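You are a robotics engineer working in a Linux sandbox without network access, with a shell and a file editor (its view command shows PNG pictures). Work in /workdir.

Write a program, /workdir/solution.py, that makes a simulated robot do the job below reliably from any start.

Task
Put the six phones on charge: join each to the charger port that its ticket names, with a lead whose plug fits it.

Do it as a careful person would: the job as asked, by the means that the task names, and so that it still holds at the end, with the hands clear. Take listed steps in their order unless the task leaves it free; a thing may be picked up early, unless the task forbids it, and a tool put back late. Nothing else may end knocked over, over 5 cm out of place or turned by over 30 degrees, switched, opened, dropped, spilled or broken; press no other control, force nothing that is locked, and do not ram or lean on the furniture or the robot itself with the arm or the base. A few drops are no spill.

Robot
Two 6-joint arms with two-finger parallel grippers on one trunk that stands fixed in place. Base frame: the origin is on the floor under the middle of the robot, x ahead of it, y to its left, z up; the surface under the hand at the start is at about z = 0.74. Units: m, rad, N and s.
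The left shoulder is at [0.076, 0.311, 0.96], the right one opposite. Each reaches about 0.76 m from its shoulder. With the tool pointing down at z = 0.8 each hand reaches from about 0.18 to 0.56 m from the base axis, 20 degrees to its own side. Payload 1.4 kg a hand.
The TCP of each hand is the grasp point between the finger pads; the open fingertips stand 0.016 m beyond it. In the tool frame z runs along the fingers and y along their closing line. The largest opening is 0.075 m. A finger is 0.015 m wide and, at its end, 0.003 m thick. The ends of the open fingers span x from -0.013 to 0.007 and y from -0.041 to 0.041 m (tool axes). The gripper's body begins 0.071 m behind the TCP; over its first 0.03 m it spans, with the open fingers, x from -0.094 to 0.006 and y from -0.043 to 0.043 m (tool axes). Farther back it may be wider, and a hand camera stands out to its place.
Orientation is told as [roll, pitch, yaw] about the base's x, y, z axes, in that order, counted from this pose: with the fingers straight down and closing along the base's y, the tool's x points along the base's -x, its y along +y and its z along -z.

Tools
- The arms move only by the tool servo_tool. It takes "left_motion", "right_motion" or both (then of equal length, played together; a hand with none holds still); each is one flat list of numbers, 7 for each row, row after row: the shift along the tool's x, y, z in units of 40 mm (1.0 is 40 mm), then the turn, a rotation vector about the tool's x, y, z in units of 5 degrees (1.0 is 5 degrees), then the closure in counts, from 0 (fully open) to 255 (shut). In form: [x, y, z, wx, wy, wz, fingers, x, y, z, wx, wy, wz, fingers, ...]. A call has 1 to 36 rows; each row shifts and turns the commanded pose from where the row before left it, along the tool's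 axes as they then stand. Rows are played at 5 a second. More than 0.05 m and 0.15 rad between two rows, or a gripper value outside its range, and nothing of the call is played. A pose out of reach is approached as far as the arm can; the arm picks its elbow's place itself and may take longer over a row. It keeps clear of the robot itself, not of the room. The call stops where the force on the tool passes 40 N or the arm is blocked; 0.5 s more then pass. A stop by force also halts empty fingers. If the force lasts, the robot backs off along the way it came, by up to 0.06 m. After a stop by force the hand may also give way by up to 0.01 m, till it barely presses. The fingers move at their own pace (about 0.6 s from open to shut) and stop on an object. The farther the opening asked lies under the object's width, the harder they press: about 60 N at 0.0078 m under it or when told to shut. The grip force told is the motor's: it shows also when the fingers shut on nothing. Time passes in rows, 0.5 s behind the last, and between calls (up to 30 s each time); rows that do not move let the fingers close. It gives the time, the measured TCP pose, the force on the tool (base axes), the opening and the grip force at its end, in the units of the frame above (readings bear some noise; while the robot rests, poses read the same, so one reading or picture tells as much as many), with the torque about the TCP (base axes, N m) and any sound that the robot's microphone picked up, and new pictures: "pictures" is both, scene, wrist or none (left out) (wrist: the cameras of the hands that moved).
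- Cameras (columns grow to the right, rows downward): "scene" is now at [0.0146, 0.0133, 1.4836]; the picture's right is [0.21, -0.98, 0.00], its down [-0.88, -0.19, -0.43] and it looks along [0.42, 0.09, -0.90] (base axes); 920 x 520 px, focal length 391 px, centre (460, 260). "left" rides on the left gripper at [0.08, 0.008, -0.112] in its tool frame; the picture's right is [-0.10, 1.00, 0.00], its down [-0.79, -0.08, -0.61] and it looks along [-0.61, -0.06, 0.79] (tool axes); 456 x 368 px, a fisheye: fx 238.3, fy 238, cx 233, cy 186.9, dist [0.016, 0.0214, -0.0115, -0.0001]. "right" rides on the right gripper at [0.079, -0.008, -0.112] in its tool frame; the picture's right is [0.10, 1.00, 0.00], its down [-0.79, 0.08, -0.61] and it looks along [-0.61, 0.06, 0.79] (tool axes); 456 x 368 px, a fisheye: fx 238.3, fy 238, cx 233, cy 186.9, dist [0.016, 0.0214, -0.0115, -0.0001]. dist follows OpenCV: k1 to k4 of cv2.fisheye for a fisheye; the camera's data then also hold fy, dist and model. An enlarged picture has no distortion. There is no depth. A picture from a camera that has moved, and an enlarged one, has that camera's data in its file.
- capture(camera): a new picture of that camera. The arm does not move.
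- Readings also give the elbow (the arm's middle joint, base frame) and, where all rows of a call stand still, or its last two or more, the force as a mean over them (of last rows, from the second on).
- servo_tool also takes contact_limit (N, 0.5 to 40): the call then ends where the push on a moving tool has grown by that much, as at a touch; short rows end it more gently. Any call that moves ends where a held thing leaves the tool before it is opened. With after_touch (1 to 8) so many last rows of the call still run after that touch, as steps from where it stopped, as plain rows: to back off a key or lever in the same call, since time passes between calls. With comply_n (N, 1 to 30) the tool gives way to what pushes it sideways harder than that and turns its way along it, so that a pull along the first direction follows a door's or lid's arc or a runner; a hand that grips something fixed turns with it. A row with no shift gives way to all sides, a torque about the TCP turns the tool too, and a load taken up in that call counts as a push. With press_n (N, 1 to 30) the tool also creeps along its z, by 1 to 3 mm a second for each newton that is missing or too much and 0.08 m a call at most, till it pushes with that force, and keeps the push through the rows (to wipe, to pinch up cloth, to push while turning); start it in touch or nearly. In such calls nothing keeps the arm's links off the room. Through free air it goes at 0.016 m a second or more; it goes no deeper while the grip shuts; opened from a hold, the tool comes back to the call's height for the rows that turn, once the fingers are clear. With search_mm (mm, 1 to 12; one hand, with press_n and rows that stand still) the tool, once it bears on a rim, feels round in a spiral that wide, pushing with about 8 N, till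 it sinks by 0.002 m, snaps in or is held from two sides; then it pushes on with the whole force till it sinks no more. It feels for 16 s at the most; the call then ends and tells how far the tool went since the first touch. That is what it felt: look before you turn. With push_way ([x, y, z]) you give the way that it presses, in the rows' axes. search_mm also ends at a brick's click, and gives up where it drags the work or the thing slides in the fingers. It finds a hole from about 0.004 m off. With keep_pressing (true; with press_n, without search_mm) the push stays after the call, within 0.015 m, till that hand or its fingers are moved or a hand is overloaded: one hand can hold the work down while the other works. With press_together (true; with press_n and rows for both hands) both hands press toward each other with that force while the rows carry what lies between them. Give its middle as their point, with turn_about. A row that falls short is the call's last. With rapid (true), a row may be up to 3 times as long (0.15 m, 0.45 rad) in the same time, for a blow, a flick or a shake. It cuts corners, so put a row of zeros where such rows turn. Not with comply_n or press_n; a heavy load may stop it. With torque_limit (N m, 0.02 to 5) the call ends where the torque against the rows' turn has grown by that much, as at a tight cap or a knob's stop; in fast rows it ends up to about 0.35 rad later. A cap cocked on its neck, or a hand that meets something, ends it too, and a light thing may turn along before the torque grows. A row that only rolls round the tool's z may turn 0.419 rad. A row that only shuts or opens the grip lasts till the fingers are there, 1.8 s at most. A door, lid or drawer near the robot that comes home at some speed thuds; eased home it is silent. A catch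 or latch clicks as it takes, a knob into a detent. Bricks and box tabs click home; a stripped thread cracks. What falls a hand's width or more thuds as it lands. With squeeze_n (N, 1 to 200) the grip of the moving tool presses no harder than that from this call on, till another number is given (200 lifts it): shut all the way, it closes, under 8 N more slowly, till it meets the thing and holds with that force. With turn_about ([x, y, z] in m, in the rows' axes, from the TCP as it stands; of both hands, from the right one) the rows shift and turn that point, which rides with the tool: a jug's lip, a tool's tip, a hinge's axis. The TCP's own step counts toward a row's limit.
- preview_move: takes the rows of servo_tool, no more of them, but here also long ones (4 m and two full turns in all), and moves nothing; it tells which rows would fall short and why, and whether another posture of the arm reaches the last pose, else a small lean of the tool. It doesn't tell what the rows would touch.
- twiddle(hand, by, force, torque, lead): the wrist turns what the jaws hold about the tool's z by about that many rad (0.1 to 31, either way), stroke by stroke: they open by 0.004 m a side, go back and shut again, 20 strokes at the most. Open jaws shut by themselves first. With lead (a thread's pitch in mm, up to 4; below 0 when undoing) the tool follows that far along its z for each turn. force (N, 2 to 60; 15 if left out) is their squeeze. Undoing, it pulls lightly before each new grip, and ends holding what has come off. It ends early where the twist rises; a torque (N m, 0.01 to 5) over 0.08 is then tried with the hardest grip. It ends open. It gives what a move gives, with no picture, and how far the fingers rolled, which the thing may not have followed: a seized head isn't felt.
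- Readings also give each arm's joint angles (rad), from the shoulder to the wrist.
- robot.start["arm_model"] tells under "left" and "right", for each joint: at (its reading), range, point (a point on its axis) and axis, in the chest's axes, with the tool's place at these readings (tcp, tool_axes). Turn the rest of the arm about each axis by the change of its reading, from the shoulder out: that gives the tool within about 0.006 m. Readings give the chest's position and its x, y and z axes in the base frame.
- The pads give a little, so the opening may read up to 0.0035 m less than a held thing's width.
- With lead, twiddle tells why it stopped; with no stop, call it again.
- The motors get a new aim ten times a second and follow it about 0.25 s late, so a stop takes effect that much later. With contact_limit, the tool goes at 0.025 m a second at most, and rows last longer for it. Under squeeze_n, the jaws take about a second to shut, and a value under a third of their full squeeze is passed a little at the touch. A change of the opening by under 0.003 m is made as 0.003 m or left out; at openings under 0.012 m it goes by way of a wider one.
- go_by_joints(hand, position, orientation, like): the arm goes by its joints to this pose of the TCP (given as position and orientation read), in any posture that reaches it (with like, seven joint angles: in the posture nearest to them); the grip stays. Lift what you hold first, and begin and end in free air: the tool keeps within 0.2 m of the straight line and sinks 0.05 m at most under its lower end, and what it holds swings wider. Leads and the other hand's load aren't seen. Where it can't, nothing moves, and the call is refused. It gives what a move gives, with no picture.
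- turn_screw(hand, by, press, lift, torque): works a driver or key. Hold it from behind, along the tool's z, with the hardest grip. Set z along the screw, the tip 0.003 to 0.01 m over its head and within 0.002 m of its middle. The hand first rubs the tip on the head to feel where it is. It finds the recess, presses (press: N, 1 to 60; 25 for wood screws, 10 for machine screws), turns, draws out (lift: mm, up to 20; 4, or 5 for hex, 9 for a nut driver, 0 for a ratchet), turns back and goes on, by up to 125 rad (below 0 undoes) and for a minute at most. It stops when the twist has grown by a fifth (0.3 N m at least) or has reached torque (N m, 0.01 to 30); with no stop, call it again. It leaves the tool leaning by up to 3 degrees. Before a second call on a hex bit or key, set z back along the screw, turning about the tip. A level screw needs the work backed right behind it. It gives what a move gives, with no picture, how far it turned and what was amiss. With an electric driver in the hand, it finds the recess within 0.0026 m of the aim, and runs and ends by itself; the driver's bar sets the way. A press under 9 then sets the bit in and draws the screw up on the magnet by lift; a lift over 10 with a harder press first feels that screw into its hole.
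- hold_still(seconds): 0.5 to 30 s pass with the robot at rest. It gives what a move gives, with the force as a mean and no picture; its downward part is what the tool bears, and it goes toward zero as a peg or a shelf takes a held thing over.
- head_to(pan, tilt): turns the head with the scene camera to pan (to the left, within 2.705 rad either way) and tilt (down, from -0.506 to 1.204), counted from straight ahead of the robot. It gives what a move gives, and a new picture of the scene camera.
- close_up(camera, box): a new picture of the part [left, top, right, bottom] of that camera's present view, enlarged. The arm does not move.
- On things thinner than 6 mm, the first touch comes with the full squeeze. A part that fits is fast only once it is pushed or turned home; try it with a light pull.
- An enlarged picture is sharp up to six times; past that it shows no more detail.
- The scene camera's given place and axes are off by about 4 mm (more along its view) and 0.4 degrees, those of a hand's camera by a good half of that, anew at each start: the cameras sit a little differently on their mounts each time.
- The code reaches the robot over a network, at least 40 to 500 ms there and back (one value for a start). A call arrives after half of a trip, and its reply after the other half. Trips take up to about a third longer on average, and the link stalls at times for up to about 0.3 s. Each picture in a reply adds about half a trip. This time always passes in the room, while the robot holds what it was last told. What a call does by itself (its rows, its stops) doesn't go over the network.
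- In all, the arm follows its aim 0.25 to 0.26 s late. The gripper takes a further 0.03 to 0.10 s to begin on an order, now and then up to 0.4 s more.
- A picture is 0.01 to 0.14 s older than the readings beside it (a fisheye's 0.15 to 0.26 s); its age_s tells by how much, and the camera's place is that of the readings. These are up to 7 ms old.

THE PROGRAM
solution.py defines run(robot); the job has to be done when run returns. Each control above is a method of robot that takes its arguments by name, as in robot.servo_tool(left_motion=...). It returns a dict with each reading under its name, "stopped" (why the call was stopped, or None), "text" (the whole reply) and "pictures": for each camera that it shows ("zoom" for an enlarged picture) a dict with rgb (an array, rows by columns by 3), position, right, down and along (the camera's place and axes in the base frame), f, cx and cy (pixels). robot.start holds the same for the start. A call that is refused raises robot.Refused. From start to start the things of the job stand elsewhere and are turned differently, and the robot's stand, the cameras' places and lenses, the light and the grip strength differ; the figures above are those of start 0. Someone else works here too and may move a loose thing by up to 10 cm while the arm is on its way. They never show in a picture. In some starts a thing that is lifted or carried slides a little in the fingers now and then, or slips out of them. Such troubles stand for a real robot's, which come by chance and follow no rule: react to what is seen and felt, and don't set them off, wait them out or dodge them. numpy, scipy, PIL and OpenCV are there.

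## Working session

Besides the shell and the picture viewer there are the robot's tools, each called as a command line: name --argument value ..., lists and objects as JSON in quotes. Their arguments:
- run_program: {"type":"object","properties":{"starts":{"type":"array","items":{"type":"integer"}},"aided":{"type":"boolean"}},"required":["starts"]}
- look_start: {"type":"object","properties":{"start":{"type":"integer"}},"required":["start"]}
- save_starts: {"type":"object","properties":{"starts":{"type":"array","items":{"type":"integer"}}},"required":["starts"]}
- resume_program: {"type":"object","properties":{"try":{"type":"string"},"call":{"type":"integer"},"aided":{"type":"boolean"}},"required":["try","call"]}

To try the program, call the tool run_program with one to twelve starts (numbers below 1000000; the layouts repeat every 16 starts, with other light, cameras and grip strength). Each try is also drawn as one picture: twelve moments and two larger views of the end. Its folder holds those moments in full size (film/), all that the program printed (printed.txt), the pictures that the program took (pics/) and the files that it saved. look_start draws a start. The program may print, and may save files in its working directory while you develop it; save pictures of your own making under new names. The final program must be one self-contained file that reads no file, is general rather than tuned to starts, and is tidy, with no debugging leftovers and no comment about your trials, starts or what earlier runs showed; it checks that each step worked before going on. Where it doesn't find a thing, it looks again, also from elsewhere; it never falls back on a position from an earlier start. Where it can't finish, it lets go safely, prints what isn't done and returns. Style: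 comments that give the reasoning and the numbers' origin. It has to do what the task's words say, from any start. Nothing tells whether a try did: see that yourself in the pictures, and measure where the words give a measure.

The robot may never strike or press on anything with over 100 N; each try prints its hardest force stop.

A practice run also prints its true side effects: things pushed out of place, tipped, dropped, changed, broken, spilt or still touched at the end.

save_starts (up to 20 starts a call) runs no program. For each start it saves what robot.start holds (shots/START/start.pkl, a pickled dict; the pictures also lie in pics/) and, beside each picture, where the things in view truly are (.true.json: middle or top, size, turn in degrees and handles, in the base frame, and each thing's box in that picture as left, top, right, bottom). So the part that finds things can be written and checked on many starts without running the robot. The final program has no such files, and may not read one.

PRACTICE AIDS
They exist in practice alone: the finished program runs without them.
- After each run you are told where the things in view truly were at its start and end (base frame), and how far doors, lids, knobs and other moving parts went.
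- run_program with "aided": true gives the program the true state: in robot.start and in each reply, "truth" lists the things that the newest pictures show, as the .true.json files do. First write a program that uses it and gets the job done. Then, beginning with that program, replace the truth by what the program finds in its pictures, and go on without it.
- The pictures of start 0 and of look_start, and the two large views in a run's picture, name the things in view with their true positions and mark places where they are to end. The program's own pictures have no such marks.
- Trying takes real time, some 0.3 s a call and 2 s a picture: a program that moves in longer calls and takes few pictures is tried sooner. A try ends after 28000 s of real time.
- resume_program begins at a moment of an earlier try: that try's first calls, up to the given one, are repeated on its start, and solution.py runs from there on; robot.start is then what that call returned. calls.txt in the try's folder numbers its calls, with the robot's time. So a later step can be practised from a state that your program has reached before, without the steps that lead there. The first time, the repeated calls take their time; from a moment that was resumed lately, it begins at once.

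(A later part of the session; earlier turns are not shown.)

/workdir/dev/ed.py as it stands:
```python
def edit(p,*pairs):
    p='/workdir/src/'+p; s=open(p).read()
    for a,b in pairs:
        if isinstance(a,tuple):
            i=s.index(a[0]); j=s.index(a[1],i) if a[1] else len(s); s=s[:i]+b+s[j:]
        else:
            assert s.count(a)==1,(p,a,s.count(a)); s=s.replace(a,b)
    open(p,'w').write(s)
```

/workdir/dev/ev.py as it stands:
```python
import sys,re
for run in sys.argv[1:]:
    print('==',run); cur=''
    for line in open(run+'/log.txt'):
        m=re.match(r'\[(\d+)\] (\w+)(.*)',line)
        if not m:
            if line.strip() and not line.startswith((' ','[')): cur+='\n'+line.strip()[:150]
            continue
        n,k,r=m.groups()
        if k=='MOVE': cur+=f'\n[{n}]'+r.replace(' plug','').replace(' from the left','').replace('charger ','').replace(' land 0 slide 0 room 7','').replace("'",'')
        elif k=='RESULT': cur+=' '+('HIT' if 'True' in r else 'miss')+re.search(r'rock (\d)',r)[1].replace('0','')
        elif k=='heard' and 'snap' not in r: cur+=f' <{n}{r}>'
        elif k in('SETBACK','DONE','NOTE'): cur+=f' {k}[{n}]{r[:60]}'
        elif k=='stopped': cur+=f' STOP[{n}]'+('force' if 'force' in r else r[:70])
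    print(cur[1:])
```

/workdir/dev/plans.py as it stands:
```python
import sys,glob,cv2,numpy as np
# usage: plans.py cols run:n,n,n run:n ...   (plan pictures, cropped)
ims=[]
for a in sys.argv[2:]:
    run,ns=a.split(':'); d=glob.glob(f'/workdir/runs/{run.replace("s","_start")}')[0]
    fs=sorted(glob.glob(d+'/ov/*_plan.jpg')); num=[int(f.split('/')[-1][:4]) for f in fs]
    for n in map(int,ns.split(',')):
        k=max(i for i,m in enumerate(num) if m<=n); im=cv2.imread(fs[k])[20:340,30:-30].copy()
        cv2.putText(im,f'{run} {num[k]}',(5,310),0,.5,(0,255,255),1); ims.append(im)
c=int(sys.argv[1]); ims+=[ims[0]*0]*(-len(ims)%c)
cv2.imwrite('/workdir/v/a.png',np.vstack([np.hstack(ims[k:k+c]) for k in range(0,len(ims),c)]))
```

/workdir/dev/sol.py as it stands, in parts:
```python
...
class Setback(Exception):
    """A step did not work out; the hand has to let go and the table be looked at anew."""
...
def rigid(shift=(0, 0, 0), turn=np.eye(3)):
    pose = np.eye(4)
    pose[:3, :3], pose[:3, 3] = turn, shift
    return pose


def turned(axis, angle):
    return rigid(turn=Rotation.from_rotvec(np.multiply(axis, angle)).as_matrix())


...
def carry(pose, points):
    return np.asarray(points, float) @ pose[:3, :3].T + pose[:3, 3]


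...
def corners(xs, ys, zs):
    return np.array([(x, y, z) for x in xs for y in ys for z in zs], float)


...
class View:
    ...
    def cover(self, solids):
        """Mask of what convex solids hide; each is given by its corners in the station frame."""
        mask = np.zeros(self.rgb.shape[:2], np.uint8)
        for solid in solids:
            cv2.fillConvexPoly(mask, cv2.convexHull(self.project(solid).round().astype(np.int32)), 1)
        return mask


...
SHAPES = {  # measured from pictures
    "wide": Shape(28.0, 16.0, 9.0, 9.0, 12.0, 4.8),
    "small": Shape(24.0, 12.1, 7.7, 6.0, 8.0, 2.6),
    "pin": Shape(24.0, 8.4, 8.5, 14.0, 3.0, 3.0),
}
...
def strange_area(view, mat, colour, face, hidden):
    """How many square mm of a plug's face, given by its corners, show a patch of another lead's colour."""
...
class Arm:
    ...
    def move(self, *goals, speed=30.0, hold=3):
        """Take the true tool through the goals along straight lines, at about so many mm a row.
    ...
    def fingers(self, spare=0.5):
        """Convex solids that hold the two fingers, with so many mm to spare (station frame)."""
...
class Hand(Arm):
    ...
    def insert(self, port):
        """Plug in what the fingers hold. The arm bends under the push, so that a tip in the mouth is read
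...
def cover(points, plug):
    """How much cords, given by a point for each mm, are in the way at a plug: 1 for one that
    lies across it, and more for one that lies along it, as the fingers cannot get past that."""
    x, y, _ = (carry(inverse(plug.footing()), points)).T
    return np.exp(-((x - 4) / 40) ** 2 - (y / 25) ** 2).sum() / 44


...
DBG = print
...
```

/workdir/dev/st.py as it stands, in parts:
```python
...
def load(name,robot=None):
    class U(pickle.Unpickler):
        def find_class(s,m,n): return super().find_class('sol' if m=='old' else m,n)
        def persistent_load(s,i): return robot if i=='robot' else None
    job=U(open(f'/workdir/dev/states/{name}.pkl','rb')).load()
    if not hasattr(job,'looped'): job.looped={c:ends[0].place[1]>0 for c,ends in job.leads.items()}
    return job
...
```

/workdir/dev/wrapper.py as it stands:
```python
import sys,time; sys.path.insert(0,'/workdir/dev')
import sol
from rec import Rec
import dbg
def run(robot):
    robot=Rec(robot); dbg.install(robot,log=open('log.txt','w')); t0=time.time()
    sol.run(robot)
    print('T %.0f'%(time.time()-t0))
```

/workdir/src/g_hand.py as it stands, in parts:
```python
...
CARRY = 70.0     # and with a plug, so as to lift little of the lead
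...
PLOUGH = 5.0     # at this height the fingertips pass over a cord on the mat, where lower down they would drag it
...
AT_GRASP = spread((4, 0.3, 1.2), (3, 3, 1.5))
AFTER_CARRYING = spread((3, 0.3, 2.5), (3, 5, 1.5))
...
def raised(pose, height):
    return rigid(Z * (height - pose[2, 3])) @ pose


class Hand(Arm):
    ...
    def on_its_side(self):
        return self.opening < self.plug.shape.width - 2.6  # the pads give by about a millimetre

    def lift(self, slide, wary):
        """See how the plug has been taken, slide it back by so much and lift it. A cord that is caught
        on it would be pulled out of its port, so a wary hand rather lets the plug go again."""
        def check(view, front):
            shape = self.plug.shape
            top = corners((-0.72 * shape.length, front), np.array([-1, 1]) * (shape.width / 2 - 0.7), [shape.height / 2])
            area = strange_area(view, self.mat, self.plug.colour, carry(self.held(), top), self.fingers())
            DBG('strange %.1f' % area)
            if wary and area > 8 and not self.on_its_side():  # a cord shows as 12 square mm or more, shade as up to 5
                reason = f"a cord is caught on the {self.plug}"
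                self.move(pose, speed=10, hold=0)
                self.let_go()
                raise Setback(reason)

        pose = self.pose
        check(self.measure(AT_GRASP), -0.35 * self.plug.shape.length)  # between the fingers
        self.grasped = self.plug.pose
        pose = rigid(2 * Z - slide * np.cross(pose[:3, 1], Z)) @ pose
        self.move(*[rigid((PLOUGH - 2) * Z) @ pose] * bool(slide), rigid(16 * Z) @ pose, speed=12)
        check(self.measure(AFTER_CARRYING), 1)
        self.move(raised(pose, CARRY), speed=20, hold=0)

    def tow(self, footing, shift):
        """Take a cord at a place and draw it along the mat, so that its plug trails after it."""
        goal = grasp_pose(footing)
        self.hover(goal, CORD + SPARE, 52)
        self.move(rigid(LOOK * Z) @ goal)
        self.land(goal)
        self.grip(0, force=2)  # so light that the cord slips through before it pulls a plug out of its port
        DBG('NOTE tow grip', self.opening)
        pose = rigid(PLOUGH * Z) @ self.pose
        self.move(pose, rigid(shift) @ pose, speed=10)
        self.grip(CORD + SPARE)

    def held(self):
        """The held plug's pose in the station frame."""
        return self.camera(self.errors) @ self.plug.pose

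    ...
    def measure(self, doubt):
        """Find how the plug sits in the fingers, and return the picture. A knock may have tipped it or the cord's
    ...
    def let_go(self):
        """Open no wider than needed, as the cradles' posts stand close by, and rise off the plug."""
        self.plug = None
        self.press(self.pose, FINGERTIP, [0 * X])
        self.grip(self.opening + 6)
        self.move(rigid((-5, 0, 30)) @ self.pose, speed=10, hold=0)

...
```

View /workdir/v/a.png

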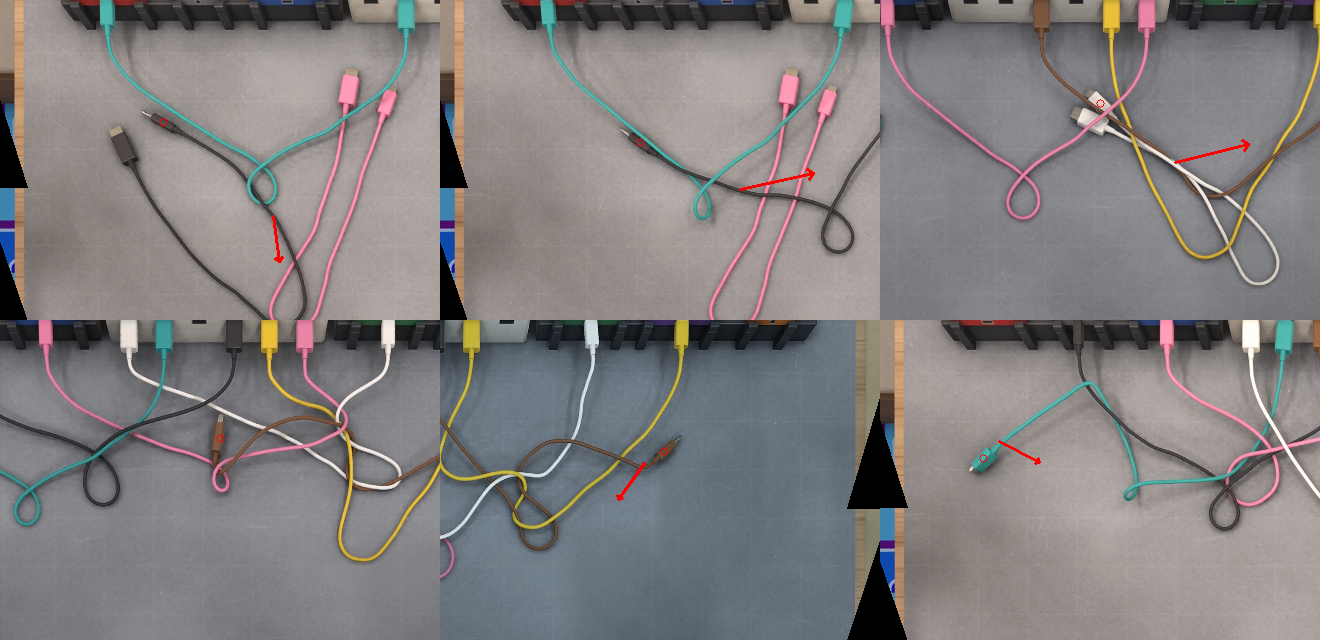

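```bash
cd /workdir; cat > /tmp/t2.py <<'E'
import sys,pickle,glob; sys.path.insert(0,'/workdir/dev')
import numpy as np, old, sol,cv2
H=[h for f in sorted(glob.glob('dev/held_*.pkl')) for h in pickle.load(open(f,'rb'))]
ims=[]
for key in [('37',183),('37',188),('44',374),('44',379),('41',339),('42',268),('43',165),('35',259),('35',350),('33',546),('39',545),('39',768)]:
    h=next(h for h in H if (h['run'][-2:],h['n'])==key); sh=sol.SHAPES[h['kind']]; v=h['view']
    top=sol.corners((-0.72*sh.length,-.35*sh.length if h['first'] else 1),np.array([-1,1])*(sh.width/2-.7),[sh.height/2])
    im=(255*(v.rgb[...,::-1]/255.)**.7).astype(np.uint8).copy()
    m=(v.cover([sol.carry(h['pose'],top)])>v.cover(h['fingers'])).astype(np.uint8)
    cv2.drawContours(im,cv2.findContours(m,cv2.RETR_LIST,cv2.CHAIN_APPROX_NONE)[0],-1,(0,255,0),1)
    im=cv2.resize(im,(250,250),interpolation=cv2.INTER_AREA); cv2.putText(im,str(key),(2,12),0,.42,(0,255,255),1); ims.append(im)
cv2.imwrite('v/a.png',np.vstack([np.hstack(ims[:6]),np.hstack(ims[6:])]))
E
python3 /tmp/t2.py
```

```text
(no output)
```

View /workdir/v/a.png

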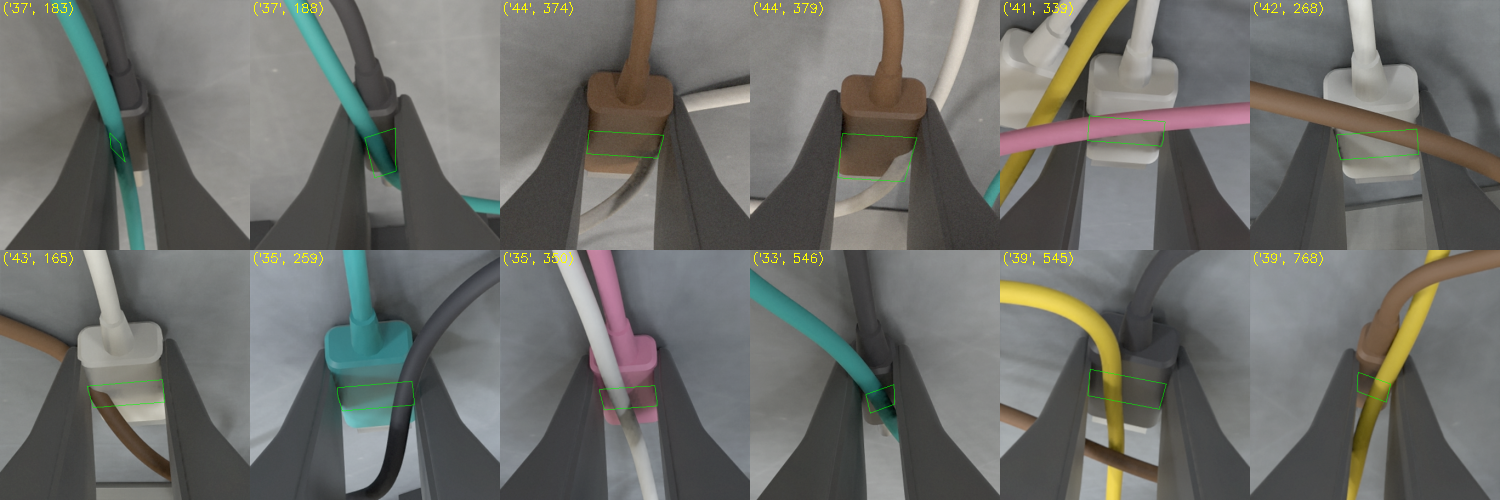

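```bash
cd /workdir; cat > /tmp/e3.py <<'E'
import sys; sys.path.insert(0,'/workdir/dev')
from ed import edit
edit('g_hand.py',
(('    def lift(self, slide, wary):','    def tow('),'''    def carries_cord(self, view, *stretches):
        """Whether another lead shows on each of these stretches of the held plug's top (shares of its length)."""
        shape, areas = self.plug.shape, []
        for stretch in stretches:
            top = corners(-shape.length * np.array(stretch), (0.7 - shape.width / 2, shape.width / 2 - 0.7), [shape.height / 2])
            areas.append(strange_area(view, self.mat, self.plug.colour, carry(self.held(), top), self.fingers()))
        DBG('strange', np.round(areas))
        return min(areas) > 6 and not self.on_its_side()  # a cord makes up 10 square mm or more, shade up to 4

    def lift(self, slide, wary):
        """Slide the plug back by so much and lift it. A cord that lies along it between the fingers, or stays
        on its nose, would be pulled out of its port; a wary hand then lets the plug go again."""
        pose, rear, front = self.pose, (0.72, 0.4), (0.4, 0)
        caught = self.carries_cord(self.measure(AT_GRASP), rear, front) and wary
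        self.grasped = self.plug.pose
        if not caught:
            way = [rigid(PLOUGH * Z - slide * np.cross(pose[:3, 1], Z)) @ pose] if slide else []
            pose = way[0] if slide else pose
            self.move(*way, rigid(15 * Z) @ pose, speed=12)
            caught = self.carries_cord(self.measure(AFTER_CARRYING), front) and wary
        if caught:
            reason = f"a cord is caught on the {self.plug}"
            self.move(pose, speed=10, hold=0)
            self.let_go()
            raise Setback(reason)
        self.move(raised(pose, CARRY), speed=20, hold=0)

'''))
E
python3 /tmp/e3.py; python3 dev/build.py
cat > /tmp/t2.py <<'E'
import sys,pickle,glob; sys.path.insert(0,'/workdir/dev')
import numpy as np, old, sol
H=[h for f in sorted(glob.glob('dev/held_*.pkl')) for h in pickle.load(open(f,'rb'))]
for first in (True,False):
    out=[]
    for h in H:
        if bool(h['first'])!=first: continue
        sh=sol.SHAPES[h['kind']]; v=h['view']; v.rgb=v.rgb.astype(np.float32); pose=h['pose']
        if h['kind']=='pin': pose=pose@sol.turned(sol.X,-np.arctan2(pose[2,1],pose[2,2]))
        a=[sol.strange_area(v,h['mat'],h['colour'],sol.carry(pose,sol.corners(-sh.length*np.array(st),np.array([-1,1])*(sh.width/2-.7),[sh.height/2])),h['fingers']) for st in [(0.72,.4),(.4,0)][not first:]]
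        out.append((round(min(a),1),h['run'][-2:],h['n']))
    print(len(out),[(float(a),*b) for a,*b in sorted(out,reverse=True)[:12]])
E
python3 /tmp/t2.py; cp dev/wrapper.py solution.py
```

```text
166 [(19.6, '39', 545), (12.7, '35', 259), (11.4, '35', 350), (10.6, '33', 546), (9.6, '37', 183), (9.3, '39', 768), (8.7, '43', 165), (0.0, '56', 452), (0.0, '56', 417), (0.0, '56', 381), (0.0, '56', 342), (0.0, '56', 308)]
166 [(18.1, '44', 379), (16.9, '35', 263), (16.8, '39', 550), (14.1, '37', 188), (12.9, '35', 355), (12.0, '39', 797), (11.6, '39', 835), (10.4, '39', 815), (10.2, '33', 551), (2.8, '39', 773), (0.0, '56', 456), (0.0, '56', 421)]
```

run_program --starts '[49,51,53,55,57,58,59,60,61,62]'

```text
start 49: the program ran to its end; ended at 786 s after 524 calls; force stops 0; side effects: none; picture: runs/036_start49/film.png
truly, at the start (base frame, m): white lead middle [0.309, 0.044, 0.742]; white wide plug middle [0.45, 0.021, 0.744], turned -108.0 degrees; white small plug middle [0.438, -0.019, 0.744], turned -108.0 degrees; black lead middle [0.308, 0.218, 0.742]; black wide plug middle [0.422, 0.305, 0.745], turned -64.0 degrees; black pin plug middle [0.446, 0.27, 0.744], turned -62.0 degrees; yellow lead middle [0.32, -0.236, 0.743]; yellow wide plug middle [0.461, -0.241, 0.744], turned -98.0 degrees; yellow small plug middle [0.458, -0.283, 0.744], turned -100.0 degrees; teal lead middle [0.297, 0.246, 0.743]; teal wide plug middle [0.438, 0.21, 0.745], turned -115.0 degrees; teal small plug middle [0.417, 0.169, 0.744], turned -111.0 degrees; pink lead middle [0.365, 0.107, 0.743]; pink wide plug middle [0.494, 0.176, 0.744], turned -94.0 degrees; pink small plug middle [0.492, 0.134, 0.744], turned -94.0 degrees; brown lead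 middle [0.295, -0.193, 0.742]
truly, at the end (base frame, m): white lead middle [0.406, -0.023, 0.75]; white wide plug middle [0.531, 0.105, 0.772], turned -90.0 degrees; white small plug middle [0.531, -0.146, 0.772], turned -90.0 degrees; black lead middle [0.432, 0.151, 0.754]; black wide plug middle [0.53, 0.003, 0.772], turned -91.0 degrees; black pin plug middle [0.535, 0.272, 0.772], turned -90.0 degrees; yellow lead middle [0.399, -0.132, 0.752]; yellow wide plug middle [0.531, -0.031, 0.772], turned -90.0 degrees; yellow small plug middle [0.531, -0.234, 0.772], turned -90.0 degrees; teal lead middle [0.439, 0.207, 0.757]; teal wide plug middle [0.53, 0.071, 0.772], turned -90.0 degrees; teal small plug middle [0.531, 0.359, 0.772], turned -89.0 degrees; pink lead middle [0.428, 0.055, 0.753]; pink wide plug middle [0.53, -0.065, 0.772], turned -90.0 degrees; pink small plug middle [0.532, 0.186, 0.772], turned -90.0 degrees; brown lead middle [0.43, -0.144, 0.754]
T 647

start 51: the program ran to its end; ended at 795 s after 501 calls; force stops 0; side effects: none; picture: runs/036_start51/film.png
truly, at the start (base frame, m): white lead middle [0.354, 0.02, 0.744]; white wide plug middle [0.498, -0.008, 0.744], turned -109.0 degrees; white small plug middle [0.477, -0.046, 0.744], turned -106.0 degrees; black lead middle [0.358, 0.369, 0.742]; black wide plug middle [0.498, 0.394, 0.744], turned -88.0 degrees; black pin plug middle [0.504, 0.352, 0.744], turned -88.0 degrees; yellow lead middle [0.301, -0.305, 0.742]; yellow wide plug middle [0.407, -0.209, 0.744], turned -56.0 degrees; yellow small plug middle [0.431, -0.244, 0.744], turned -56.0 degrees; teal lead middle [0.331, 0.234, 0.742]; teal wide plug middle [0.469, 0.198, 0.744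], turned -113.0 degrees; teal small plug middle [0.453, 0.159, 0.744], turned -113.0 degrees; pink lead middle [0.296, 0.034, 0.743]; pink wide plug middle [0.428, 0.087, 0.744], turned -77.0 degrees; pink small plug middle [0.44, 0.049, 0.744], turned -76.0 degrees; brown lead middle [0.261, -0.032, 0.742]
truly, at the end (base frame, m): white lead middle [0.412, -0.032, 0.751]; white wide plug middle [0.531, 0.105, 0.772], turned -90.0 degrees; white small plug middle [0.531, -0.146, 0.772], turned -91.0 degrees; black lead middle [0.427, 0.14, 0.752]; black wide plug middle [0.53, 0.003, 0.772], turned -90.0 degrees; black pin plug middle [0.535, 0.272, 0.772], turned -90.0 degrees; yellow lead middle [0.399, -0.134, 0.752]; yellow wide plug middle [0.531, -0.031, 0.772], turned -90.0 degrees; yellow small plug middle [0.531, -0.234, 0.771], turned -90.0 degrees; teal lead middle [0.434, 0.215, 0.752]; teal wide plug middle [0.531, 0.071, 0.772], turned -90.0 degrees; teal small plug middle [0.531, 0.36, 0.772], turned -90.0 degrees; pink lead middle [0.438, 0.046, 0.753]; pink wide plug middle [0.53, -0.065, 0.772], turned -90.0 degrees; pink small plug middle [0.531, 0.185, 0.772], turned -88.0 degrees; brown lead middle [0.44, -0.117, 0.757]
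T 634

start 53: the program ran to its end; ended at 980 s after 556 calls; force stops 0; side effects: none; picture: runs/036_start53/film.png
truly, at the start (base frame, m): white lead middle [0.296, 0.008, 0.742]; white wide plug middle [0.438, 0.022, 0.744], turned -93.0 degrees; white small plug middle [0.437, -0.02, 0.744], turned -93.0 degrees; black lead middle [0.298, 0.276, 0.742]; black wide plug middle [0.416, 0.358, 0.744], turned -65.0 degrees; black pin plug middle [0.438, 0.322, 0.744], turned -63.0 degrees; yellow lead middle [0.318, -0.215, 0.743]; yellow wide plug middle [0.454, -0.248, 0.744], turned -109.0 degrees; yellow small plug middle [0.445, -0.29, 0.744], turned -114.0 degrees; teal lead middle [0.377, 0.253, 0.743]; teal wide plug middle [0.517, 0.234, 0.744], turned -103.0 degrees; teal small plug middle [0.509, 0.193, 0.744], turned -108.0 degrees; pink lead middle [0.333, 0.159, 0.742]; pink wide plug middle [0.474, 0.131, 0.744], turned -110.0 degrees; pink small plug middle [0.46, 0.091, 0.744], turned -110.0 degrees; brown lead middle [0.278, -0.153, 0.742]
truly, at the end (base frame, m): white lead middle [0.406, -0.02, 0.75]; white wide plug middle [0.531, 0.105, 0.772], turned -90.0 degrees; white small plug middle [0.531, -0.146, 0.772], turned -90.0 degrees; black lead middle [0.427, 0.142, 0.753]; black wide plug middle [0.531, 0.003, 0.772], turned -90.0 degrees; black pin plug middle [0.535, 0.271, 0.772], turned -89.0 degrees; yellow lead middle [0.4, -0.131, 0.752]; yellow wide plug middle [0.531, -0.031, 0.772], turned -90.0 degrees; yellow small plug middle [0.531, -0.234, 0.772], turned -90.0 degrees; teal lead middle [0.454, 0.213, 0.756]; teal wide plug middle [0.531, 0.071, 0.772], turned -90.0 degrees; teal small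 plug middle [0.532, 0.36, 0.772], turned -90.0 degrees; pink lead middle [0.424, 0.061, 0.754]; pink wide plug middle [0.53, -0.065, 0.772], turned -90.0 degrees; pink small plug middle [0.532, 0.186, 0.772], turned -90.0 degrees; brown lead middle [0.429, -0.138, 0.755]
T 749

start 55: the program ran to its end; ended at 828 s after 613 calls; force stops 0; side effects: none; picture: runs/036_start55/film.png
truly, at the start (base frame, m): white lead middle [0.324, 0.064, 0.744]; white wide plug middle [0.455, 0.006, 0.744], turned -122.0 degrees; white small plug middle [0.433, -0.029, 0.744], turned -123.0 degrees; black lead middle [0.297, 0.249, 0.742]; black wide plug middle [0.414, 0.332, 0.744], turned -63.0 degrees; black pin plug middle [0.437, 0.297, 0.744], turned -63.0 degrees; yellow lead middle [0.317, -0.173, 0.743]; yellow wide plug middle [0.458, -0.207, 0.744], turned -112.0 degrees; yellow small plug middle [0.437, -0.247, 0.744], turned -108.0 degrees; teal lead middle [0.367, 0.109, 0.743]; teal wide plug middle [0.487, 0.187, 0.744], turned -67.0 degrees; teal small plug middle [0.505, 0.15, 0.744], turned -67.0 degrees; pink lead middle [0.311, 0.1, 0.745]; pink wide plug middle [0.447, 0.146, 0.744], turned -79.0 degrees; pink small plug middle [0.454, 0.104, 0.744], turned -78.0 degrees; brown lead middle [0.304, -0.196, 0.743]
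truly, at the end (base frame, m): white lead middle [0.469, 0.013, 0.753]; white wide plug middle [0.529, -0.019, 0.744], turned 171.0 degrees; white small plug middle [0.531, -0.145, 0.772], turned -92.0 degrees; black lead middle [0.429, 0.139, 0.754]; black wide plug middle [0.53, 0.003, 0.772], turned -91.0 degrees; black pin plug middle [0.535, 0.271, 0.772], turned -90.0 degrees; yellow lead middle [0.418, -0.155, 0.755]; yellow wide plug middle [0.53, -0.03, 0.773], turned -92.0 degrees; yellow small plug middle [0.531, -0.234, 0.772], turned -90.0 degrees; teal lead middle [0.455, 0.177, 0.757]; teal wide plug middle [0.531, 0.071, 0.772], turned -90.0 degrees; teal small plug middle [0.531, 0.359, 0.772], turned -88.0 degrees; pink lead middle [0.426, 0.06, 0.754]; pink wide plug middle [0.53, -0.065, 0.772], turned -90.0 degrees; pink small plug middle [0.532, 0.186, 0.772], turned -90.0 degrees; brown lead middle [0.453, -0.139, 0.763]
Not done: phone 4 from the left is not joined to charger port 1 (neither the white wide plug nor its cord can be reached).
T 785

start 57: the program ran to its end; ended at 872 s after 558 calls; force stops 0; side effects: none; picture: runs/036_start57/film.png
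truly, at the start (base frame, m): white lead middle [0.313, -0.098, 0.743]; white wide plug middle [0.433, -0.012, 0.744], turned -61.0 degrees; white small plug middle [0.448, -0.06, 0.744], turned -63.0 degrees; black lead middle [0.365, 0.314, 0.742]; black wide plug middle [0.492, 0.289, 0.744], turned -89.0 degrees; black pin plug middle [0.498, 0.247, 0.744], turned -89.0 degrees; yellow lead middle [0.369, -0.37, 0.742]; yellow wide plug middle [0.486, -0.287, 0.744], turned -63.0 degrees; yellow small plug middle [0.505, -0.325, 0.744], turned -63.0 degrees; teal lead middle [0.301, 0.261, 0.742]; teal wide plug middle [0.443, 0.248, 0.744], turned -104.0 degrees; teal small plug middle [0.434, 0.207, 0.744], turned -104.0 degrees; pink lead middle [0.345, 0.031, 0.742]; pink wide plug middle [0.454, 0.122, 0.744], turned -59.0 degrees; pink small plug middle [0.478, 0.087, 0.744], turned -59.0 degrees; brown lead middle [0.339, -0.085, 0.743]
truly, at the end (base frame, m): white lead middle [0.419, -0.044, 0.751]; white wide plug middle [0.531, 0.105, 0.772], turned -90.0 degrees; white small plug middle [0.531, -0.146, 0.772], turned -90.0 degrees; black lead middle [0.461, 0.175, 0.761]; black wide plug middle [0.53, 0.003, 0.772], turned -90.0 degrees; black pin plug middle [0.535, 0.272, 0.772], turned -90.0 degrees; yellow lead middle [0.423, -0.14, 0.754]; yellow wide plug middle [0.53, -0.031, 0.772], turned -90.0 degrees; yellow small plug middle [0.531, -0.234, 0.772], turned -90.0 degrees; teal lead middle [0.432, 0.215, 0.755]; teal wide plug middle [0.531, 0.071, 0.772], turned -90.0 degrees; teal small plug middle [0.531, 0.36, 0.772], turned -90.0 degrees; pink lead middle [0.423, 0.061, 0.752]; pink wide plug middle [0.53, -0.065, 0.772], turned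 -91.0 degrees; pink small plug middle [0.532, 0.186, 0.772], turned -90.0 degrees; brown lead middle [0.432, -0.13, 0.753]
T 719

start 58: the program ran to its end; ended at 744 s after 515 calls; force stops 0; side effects: none; picture: runs/036_start58/film.png
truly, at the start (base frame, m): white lead middle [0.346, 0.031, 0.743]; white wide plug middle [0.493, 0.008, 0.744], turned -97.0 degrees; white small plug middle [0.471, -0.022, 0.744], turned -103.0 degrees; black lead middle [0.35, 0.378, 0.742]; black wide plug middle [0.482, 0.322, 0.744], turned -121.0 degrees; black pin plug middle [0.464, 0.284, 0.744], turned -121.0 degrees; yellow lead middle [0.373, -0.31, 0.742]; yellow wide plug middle [0.505, -0.253, 0.744], turned -75.0 degrees; yellow small plug middle [0.516, -0.294, 0.744], turned -75.0 degrees; teal lead middle [0.278, 0.238, 0.742]; teal wide plug middle [0.412, 0.188, 0.744], turned -119.0 degrees; teal small plug middle [0.392, 0.151, 0.744], turned -119.0 degrees; pink lead middle [0.354, 0.07, 0.743]; pink wide plug middle [0.495, 0.093, 0.744], turned -89.0 degrees; pink small plug middle [0.497, 0.052, 0.744], turned -92.0 degrees; brown lead middle [0.356, -0.227, 0.742]
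truly, at the end (base frame, m): white lead middle [0.407, -0.016, 0.751]; white wide plug middle [0.531, 0.105, 0.772], turned -90.0 degrees; white small plug middle [0.531, -0.145, 0.772], turned -90.0 degrees; black lead middle [0.428, 0.135, 0.752]; black wide plug middle [0.531, 0.003, 0.772], turned -90.0 degrees; black pin plug middle [0.535, 0.271, 0.772], turned -90.0 degrees; yellow lead middle [0.401, -0.147, 0.751]; yellow wide plug middle [0.53, -0.031, 0.772], turned -90.0 degrees; yellow small plug middle [0.531, -0.234, 0.772], turned -90.0 degrees; teal lead middle [0.43, 0.216, 0.754]; teal wide plug middle [0.531, 0.071, 0.772], turned -90.0 degrees; teal small plug middle [0.531, 0.36, 0.772], turned -90.0 degrees; pink lead middle [0.425, 0.057, 0.753]; pink wide plug middle [0.53, -0.065, 0.772], turned -90.0 degrees; pink small plug middle [0.531, 0.186, 0.772], turned -90.0 degrees; brown lead middle [0.429, -0.143, 0.756]
T 628

start 59: the program ran to its end; ended at 785 s after 492 calls; force stops 0; side effects: none; picture: runs/036_start59/film.png
truly, at the start (base frame, m): white lead middle [0.324, -0.053, 0.742]; white wide plug middle [0.461, -0.001, 0.744], turned -79.0 degrees; white small plug middle [0.463, -0.041, 0.744], turned -81.0 degrees; black lead middle [0.351, 0.432, 0.742]; black wide plug middle [0.476, 0.364, 0.744], turned -127.0 degrees; black pin plug middle [0.455, 0.327, 0.744], turned -127.0 degrees; yellow lead middle [0.374, -0.27, 0.742]; yellow wide plug middle [0.505, -0.212, 0.744], turned -74.0 degrees; yellow small plug middle [0.517, -0.252, 0.744], turned -74.0 degrees; teal lead middle [0.298, 0.17, 0.742]; teal wide plug middle [0.433, 0.217, 0.744], turned -79.0 degrees; teal small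 plug middle [0.442, 0.176, 0.744], turned -79.0 degrees; pink lead middle [0.384, 0.128, 0.742]; pink wide plug middle [0.517, 0.176, 0.744], turned -116.0 degrees; pink small plug middle [0.499, 0.138, 0.744], turned -116.0 degrees; brown lead middle [0.308, -0.093, 0.744]
truly, at the end (base frame, m): white lead middle [0.405, -0.021, 0.751]; white wide plug middle [0.531, 0.105, 0.772], turned -90.0 degrees; white small plug middle [0.531, -0.146, 0.772], turned -90.0 degrees; black lead middle [0.442, 0.149, 0.757]; black wide plug middle [0.53, 0.003, 0.772], turned -92.0 degrees; black pin plug middle [0.535, 0.272, 0.772], turned -90.0 degrees; yellow lead middle [0.41, -0.153, 0.75]; yellow wide plug middle [0.53, -0.031, 0.772], turned -90.0 degrees; yellow small plug middle [0.531, -0.234, 0.772], turned -90.0 degrees; teal lead middle [0.436, 0.208, 0.755]; teal wide plug middle [0.53, 0.071, 0.772], turned -90.0 degrees; teal small plug middle [0.532, 0.36, 0.772], turned -90.0 degrees; pink lead middle [0.431, 0.055, 0.754]; pink wide plug middle [0.53, -0.065, 0.772], turned -91.0 degrees; pink small plug middle [0.531, 0.186, 0.772], turned -90.0 degrees; brown lead middle [0.431, -0.14, 0.752]
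T 633

start 60: the program ran to its end; ended at 997 s after 577 calls; force stops 0; side effects: none; picture: runs/036_start60/film.png
truly, at the start (base frame, m): white lead middle [0.379, -0.156, 0.743]; white wide plug middle [0.505, -0.099, 0.744], turned -72.0 degrees; white small plug middle [0.519, -0.139, 0.744], turned -72.0 degrees; black lead middle [0.33, 0.277, 0.742]; black wide plug middle [0.461, 0.33, 0.744], turned -77.0 degrees; black pin plug middle [0.478, 0.292, 0.744], turned -76.0 degrees; yellow lead middle [0.368, -0.276, 0.742]; yellow wide plug middle [0.487, -0.196, 0.744], turned -65.0 degrees; yellow small plug middle [0.506, -0.234, 0.744], turned -65.0 degrees; teal lead middle [0.335, 0.224, 0.743]; teal wide plug middle [0.477, 0.209, 0.744], turned -104.0 degrees; teal small plug middle [0.468, 0.168, 0.744], turned -105.0 degrees; pink lead middle [0.344, 0.103, 0.742]; pink wide plug middle [0.486, 0.116, 0.744], turned -93.0 degrees; pink small plug middle [0.485, 0.074, 0.744], turned -93.0 degrees; brown lead middle [0.293, -0.069, 0.742]
truly, at the end (base frame, m): white lead middle [0.406, -0.019, 0.753]; white wide plug middle [0.531, 0.105, 0.772], turned -90.0 degrees; white small plug middle [0.531, -0.145, 0.772], turned -91.0 degrees; black lead middle [0.42, 0.151, 0.756]; black wide plug middle [0.53, 0.003, 0.772], turned -91.0 degrees; black pin plug middle [0.535, 0.272, 0.772], turned -90.0 degrees; yellow lead middle [0.402, -0.136, 0.75]; yellow wide plug middle [0.53, -0.031, 0.772], turned -90.0 degrees; yellow small plug middle [0.531, -0.234, 0.771], turned -90.0 degrees; teal lead middle [0.435, 0.214, 0.754]; teal wide plug middle [0.531, 0.071, 0.772], turned -90.0 degrees; teal small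 plug middle [0.531, 0.359, 0.772], turned -89.0 degrees; pink lead middle [0.431, 0.059, 0.749]; pink wide plug middle [0.53, -0.065, 0.772], turned -91.0 degrees; pink small plug middle [0.531, 0.186, 0.772], turned -91.0 degrees; brown lead middle [0.429, -0.144, 0.756]
T 768

start 61: the program ran to its end; ended at 806 s after 529 calls; force stops 0; side effects: none; picture: runs/036_start61/film.png
truly, at the start (base frame, m): white lead middle [0.296, -0.05, 0.742]; white wide plug middle [0.435, -0.016, 0.744], turned -85.0 degrees; white small plug middle [0.439, -0.058, 0.744], turned -85.0 degrees; black lead middle [0.276, 0.336, 0.742]; black wide plug middle [0.409, 0.284, 0.744], turned -120.0 degrees; black pin plug middle [0.392, 0.245, 0.744], turned -120.0 degrees; yellow lead middle [0.376, -0.353, 0.742]; yellow wide plug middle [0.502, -0.285, 0.744], turned -71.0 degrees; yellow small plug middle [0.517, -0.325, 0.744], turned -71.0 degrees; teal lead middle [0.377, 0.2, 0.742]; teal wide plug middle [0.512, 0.248, 0.744], turned -79.0 degrees; teal small plug middle [0.52, 0.206, 0.744], turned -79.0 degrees; pink lead middle [0.319, 0.078, 0.742]; pink wide plug middle [0.462, 0.069, 0.744], turned -102.0 degrees; pink small plug middle [0.454, 0.028, 0.744], turned -102.0 degrees; brown lead middle [0.388, -0.228, 0.742]
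truly, at the end (base frame, m): white lead middle [0.406, -0.019, 0.752]; white wide plug middle [0.531, 0.105, 0.772], turned -90.0 degrees; white small plug middle [0.532, -0.146, 0.772], turned -90.0 degrees; black lead middle [0.426, 0.135, 0.755]; black wide plug middle [0.531, 0.003, 0.772], turned -90.0 degrees; black pin plug middle [0.535, 0.272, 0.772], turned -90.0 degrees; yellow lead middle [0.423, -0.141, 0.755]; yellow wide plug middle [0.531, -0.031, 0.772], turned -90.0 degrees; yellow small plug middle [0.531, -0.234, 0.772], turned -90.0 degrees; teal lead middle [0.434, 0.214, 0.753]; teal wide plug middle [0.531, 0.071, 0.772], turned -90.0 degrees; teal small plug middle [0.531, 0.359, 0.772], turned -90.0 degrees; pink lead middle [0.425, 0.06, 0.75]; pink wide plug middle [0.53, -0.065, 0.772], turned -90.0 degrees; pink small plug middle [0.531, 0.186, 0.772], turned -90.0 degrees; brown lead middle [0.431, -0.143, 0.757]
T 641

start 62: the program ran to its end; ended at 1502 s after 981 calls; force stops 0; side effects: none; picture: runs/036_start62/film.png
truly, at the start (base frame, m): white lead middle [0.277, -0.007, 0.742]; white wide plug middle [0.417, 0.018, 0.744], turned -88.0 degrees; white small plug middle [0.42, -0.024, 0.744], turned -88.0 degrees; black lead middle [0.276, 0.271, 0.743]; black wide plug middle [0.409, 0.336, 0.744], turned -76.0 degrees; black pin plug middle [0.415, 0.294, 0.744], turned -70.0 degrees; yellow lead middle [0.328, -0.378, 0.742]; yellow wide plug middle [0.428, -0.276, 0.744], turned -53.0 degrees; yellow small plug middle [0.454, -0.309, 0.744], turned -53.0 degrees; teal lead middle [0.31, 0.264, 0.743]; teal wide plug middle [0.435, 0.197, 0.744], turned -123.0 degrees; teal small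 plug middle [0.411, 0.162, 0.744], turned -128.0 degrees; pink lead middle [0.361, 0.067, 0.742]; pink wide plug middle [0.5, 0.038, 0.744], turned -110.0 degrees; pink small plug middle [0.486, -0.002, 0.744], turned -110.0 degrees; brown lead middle [0.312, -0.179, 0.742]
truly, at the end (base frame, m): white lead middle [0.406, -0.021, 0.752]; white wide plug middle [0.531, 0.105, 0.772], turned -90.0 degrees; white small plug middle [0.531, -0.146, 0.772], turned -90.0 degrees; black lead middle [0.423, 0.121, 0.774]; black wide plug middle [0.53, 0.003, 0.772], turned -91.0 degrees; black pin plug middle [0.308, 0.142, 0.744], turned 6.0 degrees; yellow lead middle [0.485, -0.088, 0.769]; yellow wide plug middle [0.531, -0.031, 0.772], turned -90.0 degrees; yellow small plug middle [0.531, -0.233, 0.772], turned -94.0 degrees; teal lead middle [0.46, 0.2, 0.766]; teal wide plug middle [0.53, 0.071, 0.772], turned -90.0 degrees; teal small plug middle [0.531, 0.359, 0.772], turned -89.0 degrees; pink lead middle [0.424, 0.064, 0.75]; pink wide plug middle [0.53, -0.065, 0.772], turned -91.0 degrees; pink small plug middle [0.532, 0.186, 0.772], turned -90.0 degrees; brown lead middle [0.43, -0.145, 0.754]
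Not done: phone 2 from the left is not joined to charger port 4 (no plug was found).
T 1056
```

```bash
cd /workdir; cp dev/sol.py dev/old36.py; export OMP_NUM_THREADS=1 OPENBLAS_NUM_THREADS=1
(nohup python3 dev/dump.py old36 runs/036_start{55,53,57,49,58} > /tmp/d1.log 2>&1 &) ; (nohup python3 dev/dump.py old36 runs/036_start{62,60,61,51,59} > /tmp/d2.log 2>&1 &)
python3 dev/ev.py runs/036_start{55,62} | cut -c1-210; python3 dev/ev.py runs/036_start{49,51,53,57,58,59,60,61} | grep -E '==|room (-|[0-4])|SETB|tow|pop|miss|REV|HOLD|NOTE' | cut -c1-170
```

```text
== runs/036_start55
[47] white small [-110.  -47.] -33 phone 4 [l, r] q1.48   HIT
[87] teal wide [-76. 152.] 45 port 2 [l, r] q1.50   HIT
[123] black pin [-110.  273.] 27 phone 2 [l] q1.47   HIT
[158] pink wide [-100.  110.] 43 port 6 [l, r] q1.50 land -33 slide 0 room 7   HIT
[196] teal small [-39. 128.] 42 phone 1 [l] q1.49   HIT
[235] white wide [-11. -34.] -97 port 1 [l] q1.16 land 0 slide 0 room -34  HOLD5 SETBACK[235] neither the white wide plug nor its cord can be reached
[239] white wide [-11. -34.] -97 port 1 [l] q1.16 land 0 slide 0 room -34  HOLD5 SETBACK[239] neither the white wide plug nor its cord can be reached
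[243] white wide [-11. -34.] -97 port 1 [l] q1.16 land 0 slide 0 room -34  HOLD5 SETBACK[243] neither the white wide plug nor its cord can be reached
[247] white wide [-11. -34.] -97 port 1 [l] q1.16 land 0 slide 0 room -34  HOLD5 SETBACK[247] neither the white wide plug nor its cord can be reached
[251] white wide [-11. -34.] -97 port 1 [l] q1.16 land 0 slide 0 room -34  HOLD5 SETBACK[251] neither the white wide plug nor its cord can be reached
[255] white wide [-11. -34.] -97 port 1 [l] q1.16 land 0 slide 0 room -34  HOLD5 SETBACK[255] neither the white wide plug nor its cord can be reached
[259] pink small [-20. 200.] 57 phone 3 [l] q1.49 land 0 slide 0 room -13  HOLD5 NOTE[259] tow left [-33. 179.] [-25. -38.] 20 NOTE[266] tow grip 15.4
[275] pink small [-28. 182.] 57 phone 3 [l] q1.49  HOLD2 HIT
[315] yellow small [-107. -265.] -18 phone 5 [r] q1.49   HIT
[355] yellow wide [ -87. -225.] -22 port 5 [r] q1.50 land -3 slide 0 room 7   HIT
[392] brown pin [-113.  -97.] 178 phone 6 [l, r] q0.97 land 18 slide 13 room 2 REVERSED  SETBACK[404] the fingers closed on something else than the brown pin plu
[412] brown pin [ -52. -105.] -7 phone 6 [l, r] q1.29 land -3 slide 0 room -2   NOTE[412] tow right [-104.  -98.] [-55. -51.] 8 NOTE[419] tow grip 15.4
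[428] brown pin [ -85. -143.] -14 phone 6 [l, r] q1.48 land 0 slide 13 room 7   HIT
[462] black wide [-130.  312.] 19 port 4 [l] q1.46   HIT
[504] brown wide [ -30. -101.] 92 port 3 [r] q1.25 land 0 slide 16 room -16  HOLD5 NOTE[504] tow right [ -40. -194.] [-73.  17.] 6 NOTE[511] tow grip 3.0
[520] brown wide [-35. -91.] 69 port 3 [r] q1.28 land -9 slide 29 room 7  HOLD5 HIT
[557] white wide [-10. -29.] -98 port 1 [l] q0.68 land 0 slide 0 room -34  HOLD5 SETBACK[557] neither the white wide plug nor its cord can be reached
[561] white wide [-10. -28.] -97 port 1 [l] q0.69 land 0 slide 0 room -34  HOLD5 SETBACK[561] neither the white wide plug nor its cord can be reached
[565] white wide [-11. -34.] -97 port 1 [l] q0.69 land 0 slide 0 room -34  HOLD5 SETBACK[565] neither the white wide plug nor its cord can be reached
[569] white wide [-11. -28.] -96 port 1 [l] q0.71 land 0 slide 0 room -34  HOLD5 SETBACK[569] neither the white wide plug nor its cord can be reached
[573] white wide [-11. -34.] -98 port 1 [l] q0.68 land 0 slide 0 room -34  HOLD5 SETBACK[573] neither the white wide plug nor its cord can be reached
[577] white wide [-11. -28.] -96 port 1 [l] q0.70 land 0 slide 0 room -34  HOLD5 SETBACK[577] neither the white wide plug nor its cord can be reached
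[581] white wide [-10. -28.] -98 port 1 [l] q0.68 land 0 slide 0 room -35  HOLD5 SETBACK[581] neither the white wide plug nor its cord can be reached
[585] white wide [-11. -34.] -98 port 1 [l] q0.68 land 0 slide 0 room -34  HOLD5 SETBACK[585] neither the white wide plug nor its cord can be reached
[589] white wide [-11. -28.] -96 port 1 [l] q0.68 land 0 slide 0 room -34  HOLD5 SETBACK[589] neither the white wide plug nor its cord can be reached
[593] white wide [-11. -34.] -98 port 1 [l] q0.67 land 0 slide 0 room -34  HOLD5 SETBACK[593] neither the white wide plug nor its cord can be reached
[597] white wide [-11. -34.] -97 port 1 [l] q0.69 land 0 slide 0 room -34  HOLD5 SETBACK[597] neither the white wide plug nor its cord can be reached
[601] white wide [-11. -29.] -96 port 1 [l] q0.69 land 0 slide 0 room -34  HOLD5 SETBACK[601] neither the white wide plug nor its cord can be reached
[605] white wide [-11. -34.] -97 port 1 [l] q0.67 land 0 slide 0 room -34  HOLD5 SETBACK[605] neither the white wide plug nor its cord can be reached
[609] white wide [-11. -34.] -98 port 1 [l] q0.68 land 0 slide 0 room -34  HOLD5 SETBACK[609] neither the white wide plug nor its cord can be reached DONE[613] 11
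== runs/036_start62
[47] pink wide [-45.  20.] -20 port 6 [l, r] q1.50   HIT
[89] pink small [-37. -18.] -14 phone 3 [l, r] q1.50   HIT
[129] teal wide [-110.  179.] -33 port 2 [l] q1.49   HIT
[163] teal small [-129.  116.] 6 phone 1 [l, r] q1.28 land -15 slide 15 room 7   HIT
[205] white small [-124.  -43.] 2 phone 4 [l, r] q1.49 land -3 slide 9 room 7   HIT
[247] white wide [-127.   -5.] 12 port 1 [l, r] q1.34 land -15 slide 33 room 7   SETBACK[266] a cord is caught on the white wide plug
[273] white wide [-145.  -17.] 4 port 1 [l, r] q1.41 land -6 slide 20 room 7   HIT
[311] yellow small [ -89. -330.] 37 phone 5 [r] q1.48   HIT
[350] brown pin [ -89. -213.] 2 phone 6 [r] q1.50   HIT
[386] yellow wide [-100. -280.] -24 port 5 [r] q1.31 land -6 slide 0 room 6   HIT
[423] brown wide [ -93. -171.] 5 port 3 [r] q1.48 land -12 slide 12 room 7   HIT
[462] black wide [-128.  308.] 70 port 4 [l] q1.46   HIT
[498] black pin [-97. 255.] 110 phone 2 [l] q0.97 land -12 slide 0 room 7 REVERSED 
[525] black pin [-192.   93.] 104 phone 2 [r] q1.44   NOTE[539] handed over
[549] black pin [-201.   97.] 105 phone 2 [r] q1.43   NOTE[563] handed over
[573] black pin [-205.   97.] 106 phone 2 [r] q1.43   NOTE[587] handed over
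[597] black pin [-213.   97.] 106 phone 2 [r] q1.43   NOTE[611] handed over
[621] black pin [-219.   98.] 102 phone 2 [r] q1.44   NOTE[635] handed over
[645] black pin [-223.  100.] 103 phone 2 [r] q1.43   NOTE[659] handed over
[669] black pin [-225.  101.] 102 phone 2 [r] q1.43   NOTE[683] handed over
[693] black pin [-226.  103.] 101 phone 2 [r] q1.42   NOTE[707] handed over
[717] black pin [-228.  103.] 101 phone 2 [r] q1.43   NOTE[731] handed over
[741] black pin [-230.  104.] 99 phone 2 [r] q1.43   NOTE[755] handed over
[765] black pin [-231.  106.] 98 phone 2 [r] q1.44   NOTE[779] handed over
[789] black pin [-231.  108.] 95 phone 2 [r] q1.44   NOTE[803] handed over
[813] black pin [-231.  109.] 96 phone 2 [r] q1.43   NOTE[827] handed over
[837] black pin [-230.  111.] 96 phone 2 [r] q1.44   NOTE[851] handed over
[861] black pin [-232.  111.] 95 phone 2 [r] q1.45   NOTE[875] handed over
[885] black pin [-231.  113.] 95 phone 2 [r] q1.43   NOTE[899] handed over
[909] black pin [-232.  114.] 95 phone 2 [r] q1.40   NOTE[923] handed over
[933] black pin [-232.  115.] 94 phone 2 [r] q1.42   NOTE[947] handed over
[957] black pin [-231.  116.] 95 phone 2 [r] q1.43   NOTE[971] handed over DONE[981] 11
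== runs/036_start49
[466] black wide [-72. 306.] 58 port 4 [l] q1.46 land 0 slide 12 room -2   NOTE[466] tow left [-86. 284.] [-74. -11.] 9 NOTE[473] tow grip 0.0
[482] black wide [-135.  304.] 61 port 4 [l] q1.45 land 21 slide 0 room 1   HIT DONE[524] 12
== runs/036_start51
== runs/036_start53
[200] white small [-107.  -40.] -1 phone 4 [l, r] q1.49   miss miss HIT
[502] black pin [-103.  292.] 56 phone 2 [l] q1.45 land 0 slide 36 room -2   NOTE[502] tow left [-144.  232.] [-75.  -8.] 13 NOTE[509] tow grip 1.5
== runs/036_start57
[198] brown wide [ -13. -108.] -66 port 3 [l, r] q1.38 land 0 slide 0 room -21  HOLD5 NOTE[198] tow right [-36. -59.] [-39.  22.] 17 NOTE[205] tow grip 0.6
[214] brown wide [-32. -75.] -49 port 3 [l, r] q1.45 land 0 slide 0 room 3   miss7 HIT
[264] white small [-12. -40.] 63 phone 4 [r] q1.46 land 0 slide 0 room -19  HOLD5 NOTE[264] tow right [-33. -79.] [-38. -24.] 18 NOTE[271] tow grip 15.0
[280] white small [-13. -42.] 60 phone 4 [r] q1.47 land 0 slide 0 room -17  HOLD5 NOTE[280] tow right [-32. -77.] [-39. -22.] 19 NOTE[287] tow grip 0.0
== runs/036_start58
== runs/036_start59
[451] teal small [-86. 162.] 50 phone 1 [l] q1.50 land 21 slide 0 room 2   HIT DONE[492] 12
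== runs/036_start60
[194] teal wide [-36. 174.] -61 port 2 [l] q1.27 land -6 slide 27 room 7  HOLD2 SETBACK[213] the teal wide plug sits badly in the fingers
[263] black wide [-82. 312.] -5 port 4 [l] q1.21 land -15 slide 36 room 4   HIT
[301] white wide [ -40. -120.] 18 port 1 [r] q1.48   NOTE[315] handed over
[366] white wide [-163.  101.] 47 port 1 [l, r] q1.47 land 0 slide 11 room 7   SETBACK[383] the white wide plug sits badly in the fingers
[466] brown wide [-116. -142.] 8 port 3 [l, r] q1.26 land -42 slide 56 room 4   HIT
== runs/036_start61
[277] white wide [-110.  -38.] 16 port 1 [l, r] q1.33 land -15 slide 31 room 7   miss HIT
```

```bash
cd /workdir; python3 dev/plans.py 2 036s55:87,123,196,235,557 036s62:462,498,525,549,957; python3 -c "
import cv2; im=cv2.imread('v/a.png'); cv2.imwrite('v/a.png',cv2.resize(im,None,fx=.85,fy=.85,interpolation=cv2.INTER_AREA))"
```

```text
(no output)
```

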